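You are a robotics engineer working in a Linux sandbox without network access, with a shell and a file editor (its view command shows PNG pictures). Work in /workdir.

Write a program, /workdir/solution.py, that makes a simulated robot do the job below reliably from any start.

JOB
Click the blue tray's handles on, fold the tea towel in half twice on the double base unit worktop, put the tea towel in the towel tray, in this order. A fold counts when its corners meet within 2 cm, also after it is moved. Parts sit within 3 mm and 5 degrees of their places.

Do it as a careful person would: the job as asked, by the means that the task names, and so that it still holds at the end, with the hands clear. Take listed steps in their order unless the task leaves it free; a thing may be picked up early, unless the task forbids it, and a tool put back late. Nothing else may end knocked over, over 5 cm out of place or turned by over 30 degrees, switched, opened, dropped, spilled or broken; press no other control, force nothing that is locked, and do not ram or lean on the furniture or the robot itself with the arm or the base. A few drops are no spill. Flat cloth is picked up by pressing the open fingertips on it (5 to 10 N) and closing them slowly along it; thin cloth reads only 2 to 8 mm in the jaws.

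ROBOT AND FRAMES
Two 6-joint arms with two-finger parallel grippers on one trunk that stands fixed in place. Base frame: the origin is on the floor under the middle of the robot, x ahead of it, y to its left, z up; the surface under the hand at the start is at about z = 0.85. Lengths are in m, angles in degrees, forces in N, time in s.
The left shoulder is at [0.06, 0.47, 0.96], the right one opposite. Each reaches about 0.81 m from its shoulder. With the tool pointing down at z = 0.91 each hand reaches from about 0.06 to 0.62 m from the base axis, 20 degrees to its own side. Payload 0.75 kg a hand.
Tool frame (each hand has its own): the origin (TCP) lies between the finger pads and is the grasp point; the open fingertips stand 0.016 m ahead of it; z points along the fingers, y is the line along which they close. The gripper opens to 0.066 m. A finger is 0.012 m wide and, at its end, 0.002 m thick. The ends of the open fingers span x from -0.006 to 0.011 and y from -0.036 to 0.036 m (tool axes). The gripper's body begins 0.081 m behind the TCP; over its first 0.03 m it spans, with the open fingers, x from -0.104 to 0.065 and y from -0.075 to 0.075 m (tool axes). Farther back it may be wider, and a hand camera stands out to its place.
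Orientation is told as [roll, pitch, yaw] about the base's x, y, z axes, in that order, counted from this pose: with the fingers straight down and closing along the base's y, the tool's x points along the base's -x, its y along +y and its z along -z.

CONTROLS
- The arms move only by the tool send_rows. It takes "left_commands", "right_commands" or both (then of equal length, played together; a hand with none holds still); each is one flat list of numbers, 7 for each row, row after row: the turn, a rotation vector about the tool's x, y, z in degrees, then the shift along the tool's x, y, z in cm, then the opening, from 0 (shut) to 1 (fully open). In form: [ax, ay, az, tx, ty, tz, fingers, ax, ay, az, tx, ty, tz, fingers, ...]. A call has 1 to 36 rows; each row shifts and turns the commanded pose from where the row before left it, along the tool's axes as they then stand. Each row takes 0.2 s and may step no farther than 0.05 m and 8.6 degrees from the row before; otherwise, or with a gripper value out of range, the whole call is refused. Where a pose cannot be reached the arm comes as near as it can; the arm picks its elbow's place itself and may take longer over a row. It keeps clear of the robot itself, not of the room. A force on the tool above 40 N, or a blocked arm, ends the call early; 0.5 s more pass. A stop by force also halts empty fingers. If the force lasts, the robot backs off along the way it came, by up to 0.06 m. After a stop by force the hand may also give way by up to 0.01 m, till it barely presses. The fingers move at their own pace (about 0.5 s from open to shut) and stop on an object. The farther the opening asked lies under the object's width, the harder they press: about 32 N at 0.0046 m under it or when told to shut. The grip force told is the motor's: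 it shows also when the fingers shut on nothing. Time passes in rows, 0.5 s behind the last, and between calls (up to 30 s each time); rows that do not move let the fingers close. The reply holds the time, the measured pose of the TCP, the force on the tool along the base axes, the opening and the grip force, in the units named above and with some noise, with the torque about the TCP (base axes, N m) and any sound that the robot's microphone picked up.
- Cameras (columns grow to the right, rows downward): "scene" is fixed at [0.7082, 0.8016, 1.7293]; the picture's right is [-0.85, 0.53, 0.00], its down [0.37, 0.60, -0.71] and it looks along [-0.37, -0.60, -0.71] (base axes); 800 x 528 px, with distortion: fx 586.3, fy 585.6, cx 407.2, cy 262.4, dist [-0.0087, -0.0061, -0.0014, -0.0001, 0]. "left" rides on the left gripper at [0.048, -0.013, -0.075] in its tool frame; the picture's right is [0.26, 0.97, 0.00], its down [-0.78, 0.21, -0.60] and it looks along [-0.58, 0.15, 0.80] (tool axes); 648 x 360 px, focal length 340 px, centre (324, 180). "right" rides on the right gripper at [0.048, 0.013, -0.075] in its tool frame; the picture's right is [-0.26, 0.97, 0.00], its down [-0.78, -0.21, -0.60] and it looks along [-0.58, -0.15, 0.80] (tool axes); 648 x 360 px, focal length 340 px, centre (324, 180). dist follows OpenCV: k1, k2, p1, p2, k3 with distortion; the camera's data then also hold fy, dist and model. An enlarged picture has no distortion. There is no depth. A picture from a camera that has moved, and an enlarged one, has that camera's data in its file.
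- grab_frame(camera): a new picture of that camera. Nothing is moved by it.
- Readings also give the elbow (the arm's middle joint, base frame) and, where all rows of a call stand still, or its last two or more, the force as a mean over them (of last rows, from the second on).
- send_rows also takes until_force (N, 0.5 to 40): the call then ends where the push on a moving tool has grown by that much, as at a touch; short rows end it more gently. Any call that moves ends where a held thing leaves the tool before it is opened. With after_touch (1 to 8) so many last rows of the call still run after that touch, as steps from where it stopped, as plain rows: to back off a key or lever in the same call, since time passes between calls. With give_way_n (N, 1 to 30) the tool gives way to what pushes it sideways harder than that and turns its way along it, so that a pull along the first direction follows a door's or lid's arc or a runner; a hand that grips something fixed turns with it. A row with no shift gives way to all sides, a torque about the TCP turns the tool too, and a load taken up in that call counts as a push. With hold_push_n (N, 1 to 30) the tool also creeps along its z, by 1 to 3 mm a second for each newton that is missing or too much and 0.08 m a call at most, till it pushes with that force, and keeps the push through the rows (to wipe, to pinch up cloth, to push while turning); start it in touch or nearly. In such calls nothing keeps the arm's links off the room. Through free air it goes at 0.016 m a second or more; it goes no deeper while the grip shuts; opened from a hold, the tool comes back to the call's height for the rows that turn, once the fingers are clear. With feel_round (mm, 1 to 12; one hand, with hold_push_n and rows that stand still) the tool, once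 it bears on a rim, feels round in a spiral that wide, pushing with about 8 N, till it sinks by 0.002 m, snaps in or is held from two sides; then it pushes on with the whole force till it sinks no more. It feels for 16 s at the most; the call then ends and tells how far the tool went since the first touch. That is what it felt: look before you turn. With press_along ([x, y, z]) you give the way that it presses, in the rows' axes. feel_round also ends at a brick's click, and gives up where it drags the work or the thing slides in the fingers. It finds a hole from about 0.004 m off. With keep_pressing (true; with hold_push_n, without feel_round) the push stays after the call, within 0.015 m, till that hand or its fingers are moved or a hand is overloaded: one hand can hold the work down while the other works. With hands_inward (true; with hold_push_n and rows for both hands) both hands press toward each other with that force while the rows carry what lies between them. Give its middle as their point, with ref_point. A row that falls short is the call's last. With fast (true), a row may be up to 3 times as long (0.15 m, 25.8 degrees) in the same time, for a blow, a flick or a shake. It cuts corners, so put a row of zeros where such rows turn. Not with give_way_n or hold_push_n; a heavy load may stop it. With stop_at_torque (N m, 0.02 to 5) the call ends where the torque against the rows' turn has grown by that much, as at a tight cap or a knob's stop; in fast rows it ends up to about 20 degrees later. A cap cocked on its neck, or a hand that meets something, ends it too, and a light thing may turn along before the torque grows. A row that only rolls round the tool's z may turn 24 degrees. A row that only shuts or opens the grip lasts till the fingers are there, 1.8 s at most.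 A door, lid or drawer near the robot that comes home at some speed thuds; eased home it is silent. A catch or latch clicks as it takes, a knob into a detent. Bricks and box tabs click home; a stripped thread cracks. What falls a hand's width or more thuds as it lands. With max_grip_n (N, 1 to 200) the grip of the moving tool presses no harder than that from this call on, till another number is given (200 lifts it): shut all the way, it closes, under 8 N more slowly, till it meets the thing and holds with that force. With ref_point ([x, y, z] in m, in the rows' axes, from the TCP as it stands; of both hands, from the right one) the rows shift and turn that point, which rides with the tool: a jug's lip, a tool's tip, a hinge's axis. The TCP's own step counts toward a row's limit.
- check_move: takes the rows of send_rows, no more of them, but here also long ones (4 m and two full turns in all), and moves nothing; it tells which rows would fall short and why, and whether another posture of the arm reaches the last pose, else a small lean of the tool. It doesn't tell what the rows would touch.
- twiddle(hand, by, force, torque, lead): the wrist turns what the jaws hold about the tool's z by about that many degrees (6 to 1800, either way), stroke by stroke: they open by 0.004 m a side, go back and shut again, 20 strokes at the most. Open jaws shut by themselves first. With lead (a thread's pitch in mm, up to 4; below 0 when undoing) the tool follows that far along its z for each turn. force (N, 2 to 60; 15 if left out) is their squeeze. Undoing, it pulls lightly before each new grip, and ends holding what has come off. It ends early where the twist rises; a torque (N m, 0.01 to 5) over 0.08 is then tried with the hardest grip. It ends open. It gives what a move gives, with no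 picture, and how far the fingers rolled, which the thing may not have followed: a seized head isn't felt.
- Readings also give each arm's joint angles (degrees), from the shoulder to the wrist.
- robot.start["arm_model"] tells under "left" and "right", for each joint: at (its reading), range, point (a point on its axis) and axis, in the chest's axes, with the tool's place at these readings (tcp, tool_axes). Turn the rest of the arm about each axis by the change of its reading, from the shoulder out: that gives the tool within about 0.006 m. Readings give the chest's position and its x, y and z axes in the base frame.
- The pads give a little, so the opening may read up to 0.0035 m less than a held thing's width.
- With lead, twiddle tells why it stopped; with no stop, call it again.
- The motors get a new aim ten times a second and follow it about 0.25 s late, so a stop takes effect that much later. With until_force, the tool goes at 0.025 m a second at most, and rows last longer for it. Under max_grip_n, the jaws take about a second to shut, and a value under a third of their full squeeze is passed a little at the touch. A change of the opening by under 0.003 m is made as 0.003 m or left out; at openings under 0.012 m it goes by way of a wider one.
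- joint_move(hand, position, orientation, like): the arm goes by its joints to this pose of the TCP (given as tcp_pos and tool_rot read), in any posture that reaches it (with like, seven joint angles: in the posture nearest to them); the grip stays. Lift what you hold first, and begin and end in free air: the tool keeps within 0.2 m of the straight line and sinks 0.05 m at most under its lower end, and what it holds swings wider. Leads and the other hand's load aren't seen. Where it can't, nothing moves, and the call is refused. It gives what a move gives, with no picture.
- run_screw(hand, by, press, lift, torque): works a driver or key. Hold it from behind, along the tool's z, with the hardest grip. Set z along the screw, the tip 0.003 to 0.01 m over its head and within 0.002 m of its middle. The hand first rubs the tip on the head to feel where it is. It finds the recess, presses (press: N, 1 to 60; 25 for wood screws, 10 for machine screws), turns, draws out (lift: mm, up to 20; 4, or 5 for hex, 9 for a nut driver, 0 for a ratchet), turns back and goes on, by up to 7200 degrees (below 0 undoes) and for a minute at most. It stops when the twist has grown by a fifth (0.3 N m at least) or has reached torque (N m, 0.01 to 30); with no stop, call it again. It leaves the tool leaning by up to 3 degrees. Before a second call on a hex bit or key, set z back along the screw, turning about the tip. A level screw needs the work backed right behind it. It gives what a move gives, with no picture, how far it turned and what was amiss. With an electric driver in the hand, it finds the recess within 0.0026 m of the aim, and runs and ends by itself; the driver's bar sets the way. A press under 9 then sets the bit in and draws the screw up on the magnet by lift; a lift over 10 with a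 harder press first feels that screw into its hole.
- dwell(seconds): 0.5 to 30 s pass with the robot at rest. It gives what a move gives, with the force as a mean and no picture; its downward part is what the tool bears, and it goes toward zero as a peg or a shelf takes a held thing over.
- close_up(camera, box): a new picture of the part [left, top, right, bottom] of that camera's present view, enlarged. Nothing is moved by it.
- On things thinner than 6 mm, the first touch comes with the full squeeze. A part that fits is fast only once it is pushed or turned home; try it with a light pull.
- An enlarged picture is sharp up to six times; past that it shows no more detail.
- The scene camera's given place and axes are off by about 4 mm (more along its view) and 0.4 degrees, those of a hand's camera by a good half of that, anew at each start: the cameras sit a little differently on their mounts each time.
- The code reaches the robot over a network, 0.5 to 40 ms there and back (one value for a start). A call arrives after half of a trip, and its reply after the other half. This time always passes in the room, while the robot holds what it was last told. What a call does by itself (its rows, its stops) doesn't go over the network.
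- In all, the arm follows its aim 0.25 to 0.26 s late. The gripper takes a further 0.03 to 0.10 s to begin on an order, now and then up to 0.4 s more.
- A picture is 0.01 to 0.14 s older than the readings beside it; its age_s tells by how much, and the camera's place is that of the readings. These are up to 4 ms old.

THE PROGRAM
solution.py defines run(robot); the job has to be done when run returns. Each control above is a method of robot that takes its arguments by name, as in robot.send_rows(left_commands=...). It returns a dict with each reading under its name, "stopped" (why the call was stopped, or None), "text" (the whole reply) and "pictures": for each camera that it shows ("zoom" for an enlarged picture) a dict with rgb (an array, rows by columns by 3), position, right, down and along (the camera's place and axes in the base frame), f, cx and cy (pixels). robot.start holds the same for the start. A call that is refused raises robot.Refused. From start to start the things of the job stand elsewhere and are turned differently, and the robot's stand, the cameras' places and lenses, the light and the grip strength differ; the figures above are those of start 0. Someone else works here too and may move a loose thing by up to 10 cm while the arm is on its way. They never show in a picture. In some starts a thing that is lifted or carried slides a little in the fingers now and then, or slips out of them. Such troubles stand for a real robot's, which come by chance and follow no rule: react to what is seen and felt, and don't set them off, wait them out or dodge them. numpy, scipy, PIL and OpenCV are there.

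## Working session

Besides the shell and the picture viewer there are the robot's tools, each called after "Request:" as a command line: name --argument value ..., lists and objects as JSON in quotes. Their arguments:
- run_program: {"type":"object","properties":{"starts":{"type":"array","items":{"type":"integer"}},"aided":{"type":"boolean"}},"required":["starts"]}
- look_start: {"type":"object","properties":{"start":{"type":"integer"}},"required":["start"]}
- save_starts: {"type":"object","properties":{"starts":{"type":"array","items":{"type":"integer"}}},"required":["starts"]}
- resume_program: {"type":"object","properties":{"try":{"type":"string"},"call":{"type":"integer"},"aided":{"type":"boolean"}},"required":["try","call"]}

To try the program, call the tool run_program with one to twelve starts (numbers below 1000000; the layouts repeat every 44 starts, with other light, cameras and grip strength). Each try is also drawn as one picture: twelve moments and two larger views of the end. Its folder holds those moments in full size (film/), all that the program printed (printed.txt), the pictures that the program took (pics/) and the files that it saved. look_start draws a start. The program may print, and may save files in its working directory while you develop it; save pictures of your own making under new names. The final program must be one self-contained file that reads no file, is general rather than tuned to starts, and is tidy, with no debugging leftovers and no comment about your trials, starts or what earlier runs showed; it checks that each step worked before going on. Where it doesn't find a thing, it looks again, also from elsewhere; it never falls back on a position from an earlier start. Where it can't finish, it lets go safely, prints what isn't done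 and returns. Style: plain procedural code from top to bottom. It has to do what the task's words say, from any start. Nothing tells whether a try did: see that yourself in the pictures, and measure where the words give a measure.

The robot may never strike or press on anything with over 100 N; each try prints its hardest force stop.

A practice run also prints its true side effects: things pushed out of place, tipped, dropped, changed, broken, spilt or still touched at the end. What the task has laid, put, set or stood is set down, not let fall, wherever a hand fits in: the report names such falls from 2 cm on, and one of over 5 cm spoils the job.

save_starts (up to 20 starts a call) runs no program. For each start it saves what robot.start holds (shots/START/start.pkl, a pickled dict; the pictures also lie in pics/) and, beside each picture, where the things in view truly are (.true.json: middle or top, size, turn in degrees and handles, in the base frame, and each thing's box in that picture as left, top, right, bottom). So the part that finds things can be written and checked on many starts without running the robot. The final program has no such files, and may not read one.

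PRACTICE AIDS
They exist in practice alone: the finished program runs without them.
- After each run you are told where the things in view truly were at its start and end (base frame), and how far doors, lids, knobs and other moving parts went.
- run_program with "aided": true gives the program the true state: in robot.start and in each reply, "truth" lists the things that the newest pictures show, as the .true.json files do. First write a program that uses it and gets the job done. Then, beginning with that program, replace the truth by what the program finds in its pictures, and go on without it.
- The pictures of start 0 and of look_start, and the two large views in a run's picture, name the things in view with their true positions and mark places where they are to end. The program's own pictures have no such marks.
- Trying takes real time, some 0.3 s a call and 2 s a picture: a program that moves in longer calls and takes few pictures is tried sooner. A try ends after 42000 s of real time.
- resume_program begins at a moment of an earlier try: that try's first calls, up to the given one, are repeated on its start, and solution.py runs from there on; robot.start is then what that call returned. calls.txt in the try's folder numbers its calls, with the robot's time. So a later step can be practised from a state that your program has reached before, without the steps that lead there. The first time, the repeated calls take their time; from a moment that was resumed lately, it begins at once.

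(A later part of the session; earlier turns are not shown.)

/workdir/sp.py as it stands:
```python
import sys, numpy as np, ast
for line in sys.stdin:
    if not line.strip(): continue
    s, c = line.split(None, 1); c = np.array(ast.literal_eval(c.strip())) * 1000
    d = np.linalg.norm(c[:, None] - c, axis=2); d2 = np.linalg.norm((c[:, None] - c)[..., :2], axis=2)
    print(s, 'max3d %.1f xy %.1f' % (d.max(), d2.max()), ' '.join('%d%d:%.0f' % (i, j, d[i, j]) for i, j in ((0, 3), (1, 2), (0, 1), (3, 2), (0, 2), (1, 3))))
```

```bash
cd /workdir; python sp.py <<'E'
3000 [[0.473, -0.2, 0.855], [0.464, -0.211, 0.861], [0.471, -0.203, 0.865], [0.466, -0.213, 0.855]]
3001 [[0.445, -0.191, 0.855], [0.437, -0.196, 0.86], [0.447, -0.19, 0.861], [0.442, -0.204, 0.855]]
3002 [[0.487, -0.192, 0.855], [0.485, -0.2, 0.859], [0.494, -0.194, 0.864], [0.483, -0.208, 0.855]]
3003 [[0.51, -0.245, 0.855], [0.503, -0.256, 0.859], [0.509, -0.246, 0.864], [0.505, -0.259, 0.855]]
3004 [[0.456, -0.194, 0.855], [0.452, -0.205, 0.86], [0.459, -0.197, 0.862], [0.449, -0.207, 0.855]]
3005 [[0.531, -0.255, 0.855], [0.525, -0.266, 0.859], [0.533, -0.259, 0.865], [0.529, -0.268, 0.855]]
3006 [[0.492, -0.108, 0.855], [0.478, -0.121, 0.862], [0.49, -0.117, 0.865], [0.487, -0.114, 0.855]]
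3007 [[0.478, -0.248, 0.855], [0.471, -0.257, 0.86], [0.479, -0.253, 0.865], [0.47, -0.261, 0.855]]
3008 [[0.462, -0.207, 0.855], [0.453, -0.225, 0.86], [0.459, -0.216, 0.865], [0.462, -0.222, 0.855]]
3009 [[0.476, -0.212, 0.855], [0.466, -0.227, 0.86], [0.476, -0.224, 0.865], [0.467, -0.222, 0.855]]
3010 [[0.464, -0.193, 0.855], [0.453, -0.204, 0.86], [0.457, -0.196, 0.864], [0.459, -0.207, 0.855]]
3011 [[0.535, -0.198, 0.855], [0.531, -0.21, 0.86], [0.537, -0.2, 0.865], [0.534, -0.214, 0.855]]
E
wc -c runs/043_*/printed.txt | head -13; cat runs/043_start3006/printed.txt; ls runs/043_start3006 runs/043_start3006/pics | tr '\n' ' ' | cut -c1-1500
```

```text
3000 max3d 15.4 xy 14.8 03:15 12:11 01:15 32:15 02:11 13:7
3001 max3d 16.0 xy 14.9 03:13 12:12 01:11 32:16 02:6 13:11
3002 max3d 19.9 xy 17.8 03:16 12:12 01:9 32:20 02:12 13:9
3003 max3d 16.3 xy 14.9 03:15 12:13 01:14 32:16 02:9 13:5
3004 max3d 15.8 xy 14.8 03:15 12:11 01:13 32:16 02:8 13:6
3005 max3d 14.0 xy 13.2 03:13 12:12 01:13 32:14 02:11 13:6
3006 max3d 20.3 xy 19.1 03:8 12:13 01:20 32:11 02:14 13:13
3007 max3d 15.7 xy 15.3 03:15 12:10 01:12 32:16 02:11 13:6
3008 max3d 20.7 xy 20.1 03:15 12:12 01:21 32:12 02:14 13:11
3009 max3d 18.7 xy 18.0 03:13 12:12 01:19 32:14 02:16 13:7
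3010 max3d 16.3 xy 15.6 03:15 12:10 01:16 32:14 02:12 13:8
3011 max3d 17.5 xy 16.0 03:16 12:13 01:14 32:17 02:10 13:7
0 runs/043_start3000/printed.txt
0 runs/043_start3001/printed.txt
0 runs/043_start3002/printed.txt
0 runs/043_start3003/printed.txt
0 runs/043_start3004/printed.txt
0 runs/043_start3005/printed.txt
0 runs/043_start3006/printed.txt
0 runs/043_start3007/printed.txt
0 runs/043_start3008/printed.txt
0 runs/043_start3009/printed.txt
0 runs/043_start3010/printed.txt
0 runs/043_start3011/printed.txt
0 total
runs/043_start3006: calls.txt film film.png pics printed.txt solution.py  runs/043_start3006/pics: 000_left.json 000_left.png 000_right.json 000_right.png 000_scene.json 000_scene.png 002_zoom.json 002_zoom.png 003_zoom.json 003_zoom.png 004_zoom.json 004_zoom.png 007_left.json 007_left.png 008_right.json 008_right.png 010_left.json 010_left.png 011_right.json 011_right.png 013_left.json 013_left.png 014_right.json 014_right.png 017_left.json 017_left.png 018_right.json 018_right.png 020_left.json 020_left.png 021_right.json 021_right.png 023_left.json 023_left.png 024_right.json 024_right.png 027_left.json 027_left.png 028_right.json 028_right.png 040_zoom.json 040_zoom.png 041_zoom.json 041_zoom.png 042_zoom.json 042_zoom.png 045_right.json 045_right.png 050_right.json 050_right.png 054_right.json 054_right.png 056_right.json 056_right.png 071_zoom.json 071_zoom.png 072_zoom.json 072_zoom.png 074_right.json 074_right.png 080_right.json 080_right.png 084_right.json 084_right.png 086_right.json 086_right.png 099_zoom.json 099_zoom.png 100_zoom.json 100_zoom.png 101_zoom.json 101_zoom.png 104_zoom.json 104_zoom.png 113_zoom.json 113_zoom.png 115_left.json 115_left.png 116_right.json 116_right.png 125_zoom.json 125_zoom.png 135_zoom.json 135_zoom.png 136_zoom.json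 136_zoom.png 137_zoom.json 137_zoom.png 139_zoom.json 139_zoom.png 148_zoom.json 148_zoom.png 150_left.json 150_left.png 151_right.json 151_right.png 159_zoom.json 159_zoom.png 162_zoom.json 162_zoom.png 170_zoom.json
```

```bash
cd /workdir; ls; wc -l src/*.py solution.py; ls runs 2>/dev/null | tail -20
```

```text
__pycache__
cal1.py
cal2.py
cal3.pkl
cal3.py
cal4.py
cal5.py
clr.py
dec.py
dev.py
dry.py
dry2.py
endv.py
ex.sh
exp.py
exp016.py
exp2.py
exph.py
f-01_start.jpg
fing.py
fr.py
fr2.py
fr3.py
head.py
ik.py
kp.py
lay.py
lg.sh
lib0.py
lib1.py
lib2.py
mk.sh
mkfinal.sh
mkres.sh
mont.py
ov1.py
pics
pj.py
pk.py
pp.txt
rect.py
reg.py
reg2.py
reg3.py
res2.py
res3.py
res4.py
res5.py
res6.py
runs
see2.py
shots
sing.py
solution.py
sp.py
src
src_021
src_022
src_024
src_025
src_028
src_031
src_038
src_039
src_040
src_042
st1.py
st2.py
st3.py
st4.py
st5.py
st6.py
start0
stiff.py
summ.py
t_cal.py
t_e2.py
t_e3.py
t_edge.py
t_find.py
t_find2.py
t_h.py
t_h2.py
t_hov.py
t_l2.py
t_land.py
t_park.py
t_rep.py
t_tab.py
t_tray.py
t_tray2.py
t_under.py
tab.py
tmpl.py
tmpl2.py
tmpl3.py
v
vis.py
   266 src/a_arm.py
   227 src/b_see.py
   257 src/bb_find.py
   257 src/c_fold.py
   381 src/d_cloth.py
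    69 src/y_run.py
    56 src/z_dev.py
  1385 solution.py
  2898 total
042_start2038
042_start2039
042_start2040
042_start2047
042_start2051
042_start2059
042_start2063
042_start2065
043_start3000
043_start3001
043_start3002
043_start3003
043_start3004
043_start3005
043_start3006
043_start3007
043_start3008
043_start3009
043_start3010
043_start3011
```

```bash
cd /workdir; cat src/d_cloth.py src/y_run.py
```

```text
# ---------------------------------------------------------------- handling the cloth

def slide(robot, layer, shown, spots, goal):
    """Press a fingertip of each hand on its spot of the layer and slide the cloth, kept taut, till the layer lies at the goal.

    Tells whether the layer still lay there to be slid."""
    spin = wrap(heading(goal[1][:, 0]) - heading(layer[1][:, 0]))
    pivot = np.mean(list(spots.values()), 0)
    start, end = flat(on(layer, pivot)), flat(on(goal, pivot))

    def place(spot, s):
        arm = turn(UP, spin * s) @ (flat(on(layer, spot)) - start)
        return start + (end - start) * [s, s * s, 0] + arm + unit(arm) * 0.004 * min(1, 5 * s) * abs(spin) / 90

    def leg(s, z, force=0):
        poses = {}
        for hand, spot in spots.items():
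            point = place(spot, s)
            out = unit(point - SHOULDER[hand])
            axes = turn(np.cross(out, UP), 12) @ lean((-20 if hand == 'left' else 115) + spin * s / 4, 0)
            push = force * (0.4 * unit(point - place(spot, s - 0.05)) - UP if s else -UP)
            poses[hand] = (*pressed(hand, reaching(hand, point + z * UP, axes), push), 0.)
        return poses

    move(robot, leg(0, 0.12), leg(0, 0.025))
    if not still_there(robot, layer, pivot, shown):
        return False
    move(robot, leg(0, 0.003, 5), step=0.012, touching=True)
    missed = {hand: flat(tip(hand)) - place(spot, 0) for hand, spot in spots.items()}
    count = 3 + int(max(np.linalg.norm(place(spot, 1) - place(spot, 0)) for spot in spots.values()) / 0.015)
    move(robot, *[leg(s, 0.003, 5) for s in np.linspace(0, 1, count)[1:]], touching=True)
    finish_slide(robot, {hand: place(spot, 1) + turn(UP, spin) @ missed[hand] for hand, spot in spots.items()})
    return True


def finish_slide(robot, ends):
    """Bring the pressing fingertips the rest of the way to these points and lift them off."""
    for _ in range(2):
        short = {hand: end - flat(tip(hand)) for hand, end in ends.items()}
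        if max(np.linalg.norm(v) for v in short.values()) > 0.003:
            move(robot, {hand: (wanted[hand][0] + short[hand], wanted[hand][1]) for hand in ends}, touching=True)
    here = {hand: pose(hand) for hand in ends}
    move(robot, here, *[{hand: reaching(hand, tip(hand) + z * UP, here[hand][1]) for hand in ends} for z in (0.01, 0.04)], step=0.015)


def holds_cloth(hands):
    return all(0.0006 < width(hand) < 0.011 for hand in hands)


def take(robot, layer, spots, shown, edge, style):
    """Scoop up the cloth where these spots of the layer overhang the worktop's edge.

    Gives the layer as each hand saw it, or None, with the hands drawn back, if one didn't get it."""
    tilts, roll, path, (ahead, above, last_roll) = style
    ends = {hand: layer for hand in spots}

    def leg(x, z, gap=JAW, wide=0., roll=roll):
        poses = {}
        for hand, spot in spots.items():
            lower = [edge + x - 0.006 * np.sin(np.radians(abs(tilts[hand]))), on(ends[hand], spot)[1] + wide * SIDE[hand], TOP + z]
            poses[hand] = (*reaching(hand, lower + turn(Y, -roll) @ X * gap / 2, side_on(hand, tilts[hand], roll)), gap / JAW)
        return poses

    move(robot, leg(path[0][0], 0.13, wide=0.02), leg(*path[0]))
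    shares = []
    for hand, spot in spots.items():
        ends[hand], share = locate(hand_view(robot, hand), layer, spot, lambda at: around(spot, 0.13)(at) & shown(at), 0.006, 3, 0.003)
        log('LOOK', TAG[0], hand, round(share, 2), 'vs scene', mm(on(ends[hand], spot) - on(layer, spot)))  #DEV
        shares.append(share)
    if min(shares) > 0.6:
        move(robot, leg(*path[1]), step=0.02)
        move(robot, *[leg(*point) for point in path[2:4]], step=0.02)
        show('under', spots)  #DEV
        move(robot, *[leg(*point) for point in path[4:]], leg(ahead, above, roll=last_roll), step=0.008)
        show('lifted', spots)  #DEV
        gaps = [JAW, 0.058, 0.05, 0.042, 0.034, 0.026, 0.02, 0.02]
        play(robot, {hand: [(*leg(ahead, above, gap, roll=last_roll)[hand][:2], before / JAW) for before, gap in zip(gaps, gaps[1:])] for hand in spots})
        jaws(robot, spots, 0, 5, max_grip_n=25)
        show('shut', spots)  #DEV
        wanted.update({hand: (pose(hand)[0], wanted[hand][1]) for hand in spots})
        if holds_cloth(spots):
            return ends
        jaws(robot, spots, 0.02)
    move(robot, leg(path[0][0], 0.01, 0.02), leg(path[0][0], 0.1, 0.02), step=0.015)
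    return None


def mirror(a, b):
    """The reflection that lays a on b."""
    n = unit(b - a)
    return n * (n @ (a + b)), np.eye(3) - 2 * np.outer(n, n)


def carry_over(robot, starts, goals, style, yaw):
    """Take the held edge over the rest of the cloth and wait a little short of its goal. Tells whether it is still held."""
    tilts, roll = style[:2]

    def leg(s, z, roll):
        return {hand: reaching(hand, flat(starts[hand]) + s * span + z * np.linalg.norm(span) * UP, side_on(hand, tilts[hand], roll, yaw * s)) for hand, span in spans.items()}

    spans = {hand: flat(goals[hand]) - flat(starts[hand]) for hand in starts}
    length = np.linalg.norm(list(spans.values()), axis=1).mean()
    path = [(0.04, 0.11, roll), (0.2, 0.27, roll), (0.3, 0.35, roll), (0.4, 0.42, 26), (0.5, 0.46, 10), (0.65, 0.43, 0), (0.82, 0.27, 0)]
    move(robot, *[leg(*point) for point in path], leg(1 - 0.021 / length, 0.04 / length, 0), step=0.022)
    return holds_cloth(starts)


def lay_down(robot, goals, style, yaw, floor):
    """Set the held edge down and let go of it."""
    def leg(x, z, gap):
        return {hand: (*reaching(hand, flat(goal) + (x + gap / 2) * way(yaw) + (floor + z) * UP, side_on(hand, style[0][hand], 0, yaw)), gap / JAW) for hand, goal in goals.items()}

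    move(robot, leg(-0.008, 0.022, 0), step=0.01)
    move(robot, leg(0, 0.008, 0), step=0.006)
    DEV['rel'] = {hand: tip(hand) for hand in goals}; DEV['down'] = look_truth(robot, 'down')  #DEV
    jaws(robot, goals, 0.014, 4)
    move(robot, leg(0.02, 0.043, 0.014), step=0.008)
    move(robot, shifted(goals, 0.03 * UP))


def off_goal(layer, goal, spots):
    """How far these spots of the layer lie from their goal, toward or away from the worktop's edge."""
    return np.abs((on(layer, spots) - on(goal, spots))[..., 0]).max()


def clear_of(tray):
    return max(part[:, 1].max() for part in placed(TRAY, tray))


# ---------------------------------------------------------------- the first fold

# The reflection of the cut that brings both near corners as close to the far ones as its skew allows.
FIRST_CREASE = mirror(-way(-1.2), way(-1.2))
# Each hand lets go a little off its goal: the tab beyond the fingers falls forward, and the lower layer gives a little.
FIRST_LEAD = {'left': np.array([-0.007, -0.0005, 0]), 'right': np.array([-0.0039, -0.0022, 0])}
MEET = 0.02
NEAR, FAR = {'left': NEAR_LEFT, 'right': NEAR_RIGHT}, {'left': FAR_LEFT, 'right': FAR_RIGHT}


def take_near_edge(robot, towel, tray, edge):
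    """Slide the flat towel till it overhangs the worktop and take its near corners.

    Gives the towel, the scene's view of it and the towel as each hand saw it, or three Nones."""
    for attempt in range(7):
        TAG[0] = 'flat'  #DEV
        towel, view = find_layer(robot, towel, MIDDLE, everywhere, 0.28)
        if towel is None:
            break
        y = max(towel[0][1] - (0 if attempt else 0.02), clear_of(tray) + 0.215)
        goal = np.array([edge - 0.017 + 0.15, y, TOP + PLY]), np.eye(3)
        log('SLID', mm(edge - on(towel, CORNERS[:2])[:, 0]), 'true', mm(edge - true_corners()[:2, 0]), 'z', mm(true_corners()[:2, 2] - TOP))  #DEV
        if off_goal(towel, goal, CORNERS[:2]) < 0.005 + 0.0005 * attempt and y - towel[0][1] < 0.015:
            TAG[0] = 'take1'  #DEV
            ends = take(robot, towel, {hand: NEAR[hand] - [0, 0.015 * SIDE[hand]] for hand in HANDS}, everywhere, edge, FIRST)
            if ends:
                return towel, view, ends
        elif slide(robot, towel, everywhere, {'left': NEAR_LEFT + [0.055, -0.07], 'right': NEAR_RIGHT + [0.055, 0.06]}, goal):
            towel = goal
        park(robot)
    return None, None, None


def fold_once(robot, towel, view, ends):
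    """Lay the held near corners on the far ones. Gives the upper layer, or None."""
    c0 = true_corners()  #DEV
    move(robot, shifted(HANDS, -0.022 * X), step=0.008)
    before = locate(view, towel, MIDDLE, far_part, 0.002, 0.5)[0]
    TAG[0] = 'drawn1'  #DEV
    drawn_back, share = locate(scene_view(robot, towel[0], 0.28), (before[0] - 0.012 * X, before[1]), MIDDLE, far_part, 0.005, 1)
    if share < 0.5:
        return None
    towel = within(drawn_back, relative(before, towel))
    grips = {hand: spot_of(within(drawn_back, relative(before, ends[hand])), tip(hand)) - [0.003, 0] for hand in HANDS}
    c = true_corners()  #DEV
    for i, hand in enumerate(HANDS): log('TAB1', hand, round(share, 2), 'taut', mm(NEAR[hand] - grips[hand]), 'true (tool)', mm((c[i] - tip(hand)) @ pose(hand)[1]), 'drawn', mm(on(drawn_back, FAR[hand]) - on(before, FAR[hand]))[:2], mm(c[3 - i] - c0[3 - i])[:2])  #DEV
    top = within(towel, FIRST_CREASE)
    yaw = heading(-top[1] @ towel[1].T @ X)
    goals = {hand: on(top, grips[hand]) + FIRST_LEAD[hand] for hand in HANDS}
    if not carry_over(robot, {hand: tip(hand) for hand in HANDS}, goals, FIRST, yaw):
        return None
    c1 = look_truth(robot, 'hover1')  #DEV
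    lay_down(robot, goals, FIRST, yaw, PLY)
    park(robot)
    c2 = look_truth(robot, 'fold1')  #DEV
    for i, hand in enumerate(HANDS):  #DEV
        log('RES1', hand, 'miss', mm(c2[i] - c2[3 - i]), 'aimed', mm(on(top, NEAR[hand]) - on(towel, FAR[hand]))[:2], 'tip-low', mm(DEV['rel'][hand] - DEV['down'][3 - i]), 'tab', mm(DEV['down'][i] - DEV['rel'][hand]), 'hand', mm(DEV['rel'][hand] - goals[hand])[:2], 'low moved', mm(c1[3 - i] - c[3 - i])[:2], mm(DEV['down'][3 - i] - c1[3 - i])[:2], mm(c2[3 - i] - DEV['down'][3 - i])[:2])  #DEV
    return top[0] + PLY * UP, top[1]


def lower_layer(view, top):
    """The strip's lower layer, as the view shows it where it sticks out beside the upper one; or None."""
    hem = cloth(np.linspace(1, 0, 40), 0)

    def exposed(spots):
        above = spot_of(top, on(low, spots))
        return (above[:, 0] < np.interp(above[:, 1], hem[:, 1], hem[:, 0]) - 0.003) & (spots[:, 0] > 0.09)

    low = within((top[0] - PLY * UP, top[1]), FIRST_CREASE)
    for shift in (0.004, 0.002):
        low, share = locate(view, low, np.array([0.13, 0]), exposed, shift, 200 * shift)
    return low if share > 0.7 else None


def check_strip(robot, top):
    """The strip's upper layer, or None, and whether its corners lie on the lower ones."""
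    TAG[0] = 'strip'  #DEV
    top, view = find_layer(robot, top, STRIP_MIDDLE, near_half, 0.24)
    low = top and lower_layer(view, top)
    if low: log('STRIP', [mm(on(top, NEAR[hand]) - on(low, FAR[hand]))[:2] for hand in HANDS])  #DEV
    return top, bool(low) and all(np.linalg.norm(on(top, NEAR[hand]) - on(low, FAR[hand])) < MEET for hand in HANDS)


# ---------------------------------------------------------------- the second fold

CREASE_END = cloth(1, 0.48)
PACKET_MIDDLE, PACKET_FOCUS, PACKET_CORNER = np.array([[0.075, -0.095], [0.1, -0.14], [0.146, -0.185]])
# The strip's length from its far corner to the middle of the held ones, how far that middle usually lies to the side of the
# right fingertips, and how far off the goal the hands let go.
STRIP_LENGTH, ASIDE, SECOND_LEAD = 0.374, -0.017, np.array([0, -0.0034, 0])


def take_strip_end(robot, top, edge):
    """Turn the strip to point away from the robot, with its right end over the worktop's edge, and take that end.

    Gives the strip's far end, the spot of it that lies over the lower corner, how far the middle of the held corners lies to the
    side of the right fingertips and how far the right hand's view differs from the scene camera's; or None."""
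    axes = turn(UP, 92 - heading(top[1][:, :2] @ (CREASE_END - NEAR_RIGHT))) @ top[1]
    goal = np.array([edge - 0.012, max(-0.045, on(top, NEAR_RIGHT)[1] + 0.075), top[0][2]]) - axes[:, :2] @ NEAR_RIGHT, axes
    for attempt in range(6):
        slid = slide(robot, top, near_half, {'left': np.array([-0.06, 0.1]), 'right': np.array([-0.08, -0.115])}, goal)
        park(robot)
        TAG[0] = 'turned'  #DEV
        top, view = find_layer(robot, goal if slid else top, STRIP_MIDDLE, near_half, 0.24)
        if top is None:
            break
        near_end = locate(view, top, np.array([-0.075, -0.17]), right_end, 0.005, 3)[0]
        c = true_corners(); log('TURNED', 'off', mm(on(near_end, [NEAR_RIGHT, CREASE_END]) - on(goal, [NEAR_RIGHT, CREASE_END])), 'true over', mm(edge - c[1:3, 0]), 'z', mm(c[1:3, 2] - TOP), 'pairs', mm(c[0] - c[3]), mm(c[1] - c[2]))  #DEV
        if off_goal(near_end, goal, [NEAR_RIGHT, CREASE_END]) < 0.0035 + 0.0005 * attempt:
            TAG[0] = 'take2'  #DEV
            ends = take(robot, near_end, {'left': CREASE_END - [0.027, 0], 'right': NEAR_RIGHT + [0.012, 0]}, near_half, edge, SECOND)
            if ends:
                far_end = locate(view, top, NEAR_LEFT, left_end, 0.008, 5)[0]
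                low = lower_layer(view, top) or within(top, FIRST_CREASE)
                pair = (NEAR_RIGHT + spot_of(near_end, on(low, FAR_RIGHT))) / 2
                seen = on(ends['right'], pair)
                return far_end, spot_of(far_end, on(low, FAR_LEFT)), (seen - tip('right'))[1], seen - on(near_end, pair)
            park(robot)
        else:
            top = near_end
    return None


def fold_again(robot, end, under, aside, drift):
    """Lay the strip's held end on its far end. Gives the top layer, or None."""
    def look(layer, shown, shift, spin):
        return locate(scene_view(robot, on(layer, NEAR_LEFT + [0.04, -0.04]), 0.14), layer, NEAR_LEFT, shown, shift, spin)

    tab = np.array([0, aside, 0])  #DEV
    before = on(end, NEAR_LEFT)  #DEV
    back = (NEAREST - tip('right')[0]) * X
    move(robot, shifted(HANDS, back + 0.005 * UP), step=0.015)
    starts = {hand: tip(hand) for hand in HANDS}
    TAG[0] = 'far2'  #DEV
    end, share = look((end[0] + back + 0.008 * X, end[1]), left_end, 0.015, 5)
    c = true_corners(); log('TAB2', round(share, 2), 'plain', mm(tab), 'far end lag', mm(on(end, NEAR_LEFT) - before - back), 'free length %.0f' % (1000 * np.linalg.norm(flat(on(end, NEAR_LEFT)) - flat(tip('right')))), 'true (tool)', mm((c[1:3] - tip('right')) @ pose('right')[1]), 'far vs truth', mm(on(end, NEAR_LEFT) - c[0])[:2], 'under', mm(on(end, under) - c[3])[:2], 'drift', mm(drift))  #DEV
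    gripped = STRIP_LENGTH - np.linalg.norm(flat(on(end, NEAR_LEFT)) - flat(starts['right']))
    if share < 0.5 or not 0 < gripped < 0.04:
        return None
    pair, target = flat(starts['right'] + [-gripped, ASIDE + 0.6 * (aside - ASIDE), 0]), on(end, (NEAR_LEFT + under) / 2)
    crease = mirror(pair, flat(target + drift * [0.5, 1, 0] + SECOND_LEAD))
    yaw = heading(-crease[1] @ X)
    goals = {hand: crease[0] + crease[1] @ starts[hand] for hand in HANDS}
    if not carry_over(robot, starts, goals, SECOND, yaw):
        return None
    TAG[0] = 'hover2'  #DEV
    dragged, share = look(end, around(NEAR_LEFT, 0.05), 0.004, 1)
    c1 = true_corners(); log('HOVER', round(share, 2), mm(on(dragged, NEAR_LEFT) - on(end, NEAR_LEFT)))  #DEV
    if share > 0.8:
        goals = {hand: goal + on(dragged, NEAR_LEFT) - on(end, NEAR_LEFT) for hand, goal in goals.items()}
    lay_down(robot, goals, SECOND, yaw, 0.005)
    park(robot)
    c2 = look_truth(robot, 'fold2'); d = DEV['down']; low = [0, 3]  #DEV
    log('RES2', spread(c2), 'miss', mm(c2[1:3].mean(0) - c2[low].mean(0)), 'tip-low', mm(DEV['rel']['right'] - d[low].mean(0)), 'tab', mm(d[1:3] - DEV['rel']['right']), 'hand', mm(DEV['rel']['right'] - goals['right'])[:2], 'low moved', *[mm((q - p)[low, :2].mean(0)) for p, q in ((c, c1), (c1, d), (d, c2))], 'yaw %.1f' % yaw)  #DEV
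    axes = crease[1] @ end[1] @ FIRST_CREASE[1]
    return np.r_[target[:2] - axes[:2, :2] @ PACKET_CORNER, TOP + 4 * PLY], axes


def check_packet(robot, packet):
    """The folded towel's top layer, or None, and whether its corner lies on the lower ones."""
    TAG[0] = 'folded'  #DEV
    seen = find_layer(robot, packet, PACKET_FOCUS, top_quarter, 0.17)[0]
    if seen: log('PACKET', mm(on(seen, FAR_RIGHT) - on(packet, PACKET_CORNER)), round(wrap(heading(seen[1][:, 0]) - heading(packet[1][:, 0])), 1))  #DEV
    return seen, bool(seen) and np.linalg.norm(on(seen, FAR_RIGHT) - on(packet, PACKET_CORNER)) < MEET


# ---------------------------------------------------------------- taking the towel to the tray

def swivel(robot, packet, goal):
    """Press the left hand's open fingertips on the folded towel, draw it near, turn it round and slide it to the goal.

    Tells whether the towel still lay there to be slid."""
    spin = wrap(heading(goal[1][:, 0]) - heading(packet[1][:, 0]))
    start, end = flat(on(packet, PACKET_MIDDLE)), flat(on(goal, PACKET_MIDDLE))
    pivot = end + 0.035 * X if abs(spin) > 30 else start
    first = heading(start - SHOULDER['left'])
    path = [np.r_[start, first], np.r_[pivot, heading(pivot - SHOULDER['left'])], np.r_[pivot, first + spin], np.r_[end, first + spin]]

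    def leg(place, z, force=0, toward=np.zeros(3)):
        return {'left': (*pressed('left', reaching('left', place[:3] + z * UP, lean(place[3], 0)), force * (0.4 * toward - UP)), 1.)}

    move(robot, leg(path[0], 0.12), leg(path[0], 0.03))
    if not still_there(robot, packet, PACKET_MIDDLE, top_quarter):
        return False
    move(robot, leg(path[0], 0.007, 6), step=0.012, touching=True)
    missed = flat(tip('left')) - start
    legs = []
    for a, b in zip(path, path[1:]):
        length = np.linalg.norm((b - a)[:3])
        places = np.linspace(a, b, 2 + int(max(length / 0.015, abs(b - a)[3] / 6)))[1:]
        legs += [leg(place, 0.007, 6, (b - a)[:3] / max(length, 0.01)) for place in places]
    move(robot, *legs, touching=True)
    finish_slide(robot, {'left': end + turn(UP, spin) @ missed})
    return True


def take_packet(robot, packet, tray, edge):
    """Turn the folded towel till its four corners overhang the worktop, and take it by them. Gives where it lay, or None."""
    axes = turn(UP, 180 - heading(packet[1][:, :2] @ PACKET_CORNER)) @ packet[1]
    goal = np.array([edge - 0.026, max(0.07, clear_of(tray) + 0.15), packet[0][2]]) - axes[:, :2] @ PACKET_CORNER, axes
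    for attempt in range(7):
        TAG[0] = 'packet'  #DEV
        packet = find_layer(robot, packet, PACKET_FOCUS, top_quarter, 0.17)[0]
        if packet is None:
            break
        log('BROUGHT', mm(on(packet, PACKET_CORNER) - on(goal, PACKET_CORNER))[:2], round(wrap(heading(packet[1][:, 0]) - heading(goal[1][:, 0]))), spread(true_corners()), 'vs truth', mm(on(packet, FAR_RIGHT) - true_corners()[2]), 'over', mm(edge - true_corners()[:, 0]))  #DEV
        if off_goal(packet, goal, PACKET_CORNER) < 0.003 + 0.0005 * attempt and angle(packet[1].T @ goal[1], np.eye(3)) < 15:
            TAG[0] = 'take3'  #DEV
            if take(robot, packet, {'right': PACKET_CORNER}, top_quarter, edge, THIRD):
                look_truth(robot, 'held3'); log('HELD3', spread(true_corners()), mm((true_corners() - tip('right')) @ pose('right')[1]))  #DEV
                return packet
        elif swivel(robot, packet, goal):
            packet = goal
        park(robot)
    return None


def lay_in_tray(robot, tray):
    """Lower the hanging towel into the tray, drawing it back over the floor so that it lies flat. Tells whether it is seen there."""
    tilt, length, roll = THIRD[0]['right'], 0.208, 20

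    def leg(back, z, roll, gap=0):
        yaw = wrap(heading(tray[1][:, 0]) + 45, 180) - 84
        point = tray[0] + (0.126 - back - gap / 2) * way(yaw) + 0.005 * way(yaw + 90) + (FLOOR + z) * UP
        return {'right': (*reaching('right', point, side_on('right', 2, roll, yaw)), gap / JAW)}

    lifts = (0.02, 0.05, THIRD[3][2]), (0.09, 0.15, 10), (0.13, length + 0.1, 0)
    move(robot, *[{'right': reaching('right', tip('right') + [x, 0, z], side_on('right', tilt, r))} for x, z, r in lifts], step=0.025)
    look_truth(robot, 'hanging', tip('right') - 0.1 * UP); log('HANG', spread(true_corners()), 'tabs', mm((true_corners() - tip('right')) @ pose('right')[1][:, 2]), 'w %.4f' % width('right'))  #DEV
    for _ in range(3):
        if not holds_cloth(['right']):
            return False
        move(robot, leg(0.015, length + 0.1, 0), step=0.025)
        TAG[0] = 'tray3'  #DEV
        before, tray = tray, tray_in(robot, tray)[0] or tray
        log('   tray moved', mm(tray[0] - before[0]))  #DEV
        if np.linalg.norm(tray[0] - before[0]) < 0.006:
            break
    move(robot, leg(0.008, length + 0.006, 0), step=0.015)
    move(robot, leg(0.04, length - 0.025, 0), leg(length / 2 + 0.02, length / 2 + 0.005, roll / 2), step=0.012)
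    move(robot, leg(length - 0.016, 0.035, roll), leg(length - 0.003, 0.016, roll), step=0.012)
    look_truth(robot, 'laid', tray[0]); log('LAID', spread(true_corners()), mm(true_corners().mean(0) - tip('right')))  #DEV
    jaws(robot, ['right'], 0.018, 4)
    move(robot, leg(length + 0.008, 0.05, roll, 0.018), leg(length + 0.015, 0.11, roll, 0.018), step=0.012)
    park(robot)
    TAG[0] = 'end'  #DEV
    view = scene_view(robot, tray[0], 0.2)
    floor = drawn(view, placed([block([-0.06, 0.06], [-0.05, 0.05], [0.02])], tray), tray[0], 0.2) > 0
    c = true_corners(); log('END', spread(c), mm(relative(tray, (c.mean(0), np.eye(3)))[0]), 'pale %.2f' % blue_or_grey(view, tray[0], 0.2)[floor].mean())  #DEV
    return blue_or_grey(view, tray[0], 0.2)[floor].mean() < -0.3


# ---------------------------------------------------------------- the job

def work(robot, undone):
    """Do the steps in their order, striking each from the list once it is done."""
    park(robot)
    towel, edge = get_bearings(robot)
    if towel is None:
        return
    if fit_handles(robot) == 2:
        undone.remove('clicking the handles on')
    park(robot)
    tray = find_tray(robot)[0]
    if tray is None:
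        return

    top = None
    for _ in range(2):
        towel, view, ends = take_near_edge(robot, towel, tray, edge)
        top = ends and fold_once(robot, towel, view, ends)
        if top or not ends:
            break
        let_go(robot)
    top, met = check_strip(robot, top) if top else (None, False)
    if top is None:
        return
    if met:
        undone.remove('the first fold')

    packet = None
    for _ in range(2):
        held = take_strip_end(robot, top, edge)
        packet = held and fold_again(robot, *held)
        if packet or not held:
            break
        let_go(robot)
        top = find_layer(robot, held[0], STRIP_MIDDLE, near_half, 0.24)[0]
        if top is None:
            return
    packet, met = check_packet(robot, packet) if packet else (None, False)
    if packet is None:
        return
    if met:
        undone.remove('the second fold')

    for _ in range(2):
        tray = find_tray(robot, tray)[0] or tray
        packet = take_packet(robot, packet, tray, edge)
        if packet is None:
            return
        if lay_in_tray(robot, tray):
            undone.remove('putting the towel in the tray')
            return
        let_go(robot)


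def run(robot):
    undone = ['clicking the handles on', 'the first fold', 'the second fold', 'putting the towel in the tray']
    begin(robot)
    dev_params()  #DEV
    try:
        work(robot, undone)
    except robot.Refused as refusal:
        print('A call was refused:', refusal)
    if undone:
        let_go(robot)
        print('Not done:', ', '.join(undone))
    log('UNDONE', undone)  #DEV
```

```bash
cd /workdir; ls runs/043_start3006 runs/043_start3006/film; ls runs/043_start3006/pics | tail -30; cat runs/043_start3006/calls.txt | tail -70 | cut -c1-150
```

```text
runs/043_start3006:
calls.txt
film
film.png
pics
printed.txt
solution.py

runs/043_start3006/film:
00_0s.png
01_21s.png
02_48s.png
03_64s.png
04_82s.png
05_100s.png
06_114s.png
07_135s.png
08_161s.png
09_195s.png
10_233s.png
11_267s.png
148_zoom.json
148_zoom.png
150_left.json
150_left.png
151_right.json
151_right.png
159_zoom.json
159_zoom.png
162_zoom.json
162_zoom.png
170_zoom.json
170_zoom.png
171_zoom.json
171_zoom.png
172_zoom.json
172_zoom.png
173_zoom.json
173_zoom.png
175_zoom.json
175_zoom.png
181_zoom.json
181_zoom.png
184_right.json
184_right.png
193_zoom.json
193_zoom.png
194_zoom.json
194_zoom.png
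202_zoom.json
202_zoom.png
102 133.2 s send_rows
103 135.0 s send_rows
104 136.1 s send_rows
105 136.2 s close_up
106 140.9 s send_rows
107 142.1 s send_rows
108 143.2 s send_rows
109 144.7 s send_rows
110 146.5 s send_rows
111 147.2 s send_rows
112 152.6 s send_rows
113 152.6 s close_up
114 152.8 s close_up
115 153.1 s close_up
116 159.7 s send_rows
117 159.8 s close_up
118 161.0 s send_rows
119 164.3 s send_rows
120 165.0 s send_rows
121 165.8 s send_rows
122 167.3 s send_rows
123 172.9 s send_rows
124 172.9 s close_up
125 179.5 s send_rows
126 179.5 s grab_frame
127 179.8 s grab_frame
128 180.9 s send_rows
129 181.8 s send_rows
130 183.6 s send_rows
131 186.2 s send_rows
132 187.9 s send_rows
133 189.8 s send_rows
134 189.8 s close_up
135 195.4 s send_rows
136 195.5 s close_up
137 196.5 s send_rows
138 197.7 s send_rows
139 199.4 s send_rows
140 201.2 s send_rows
141 202.0 s send_rows
142 207.4 s send_rows
143 207.4 s close_up
144 207.6 s close_up
145 207.9 s close_up
146 208.4 s close_up
147 211.7 s send_rows
148 211.7 s close_up
149 213.2 s send_rows
150 220.2 s send_rows
151 221.5 s send_rows
152 226.7 s send_rows
153 226.7 s close_up
154 232.8 s send_rows
155 232.8 s grab_frame
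156 233.9 s send_rows
157 235.1 s send_rows
158 237.4 s send_rows
159 239.4 s send_rows
160 241.1 s send_rows
161 244.8 s send_rows
162 249.4 s send_rows
163 249.4 s close_up
164 249.8 s close_up
165 252.2 s send_rows
166 255.5 s send_rows
167 258.3 s send_rows
168 259.9 s send_rows
169 262.4 s send_rows
170 266.8 s send_rows
171 266.8 s close_up
```

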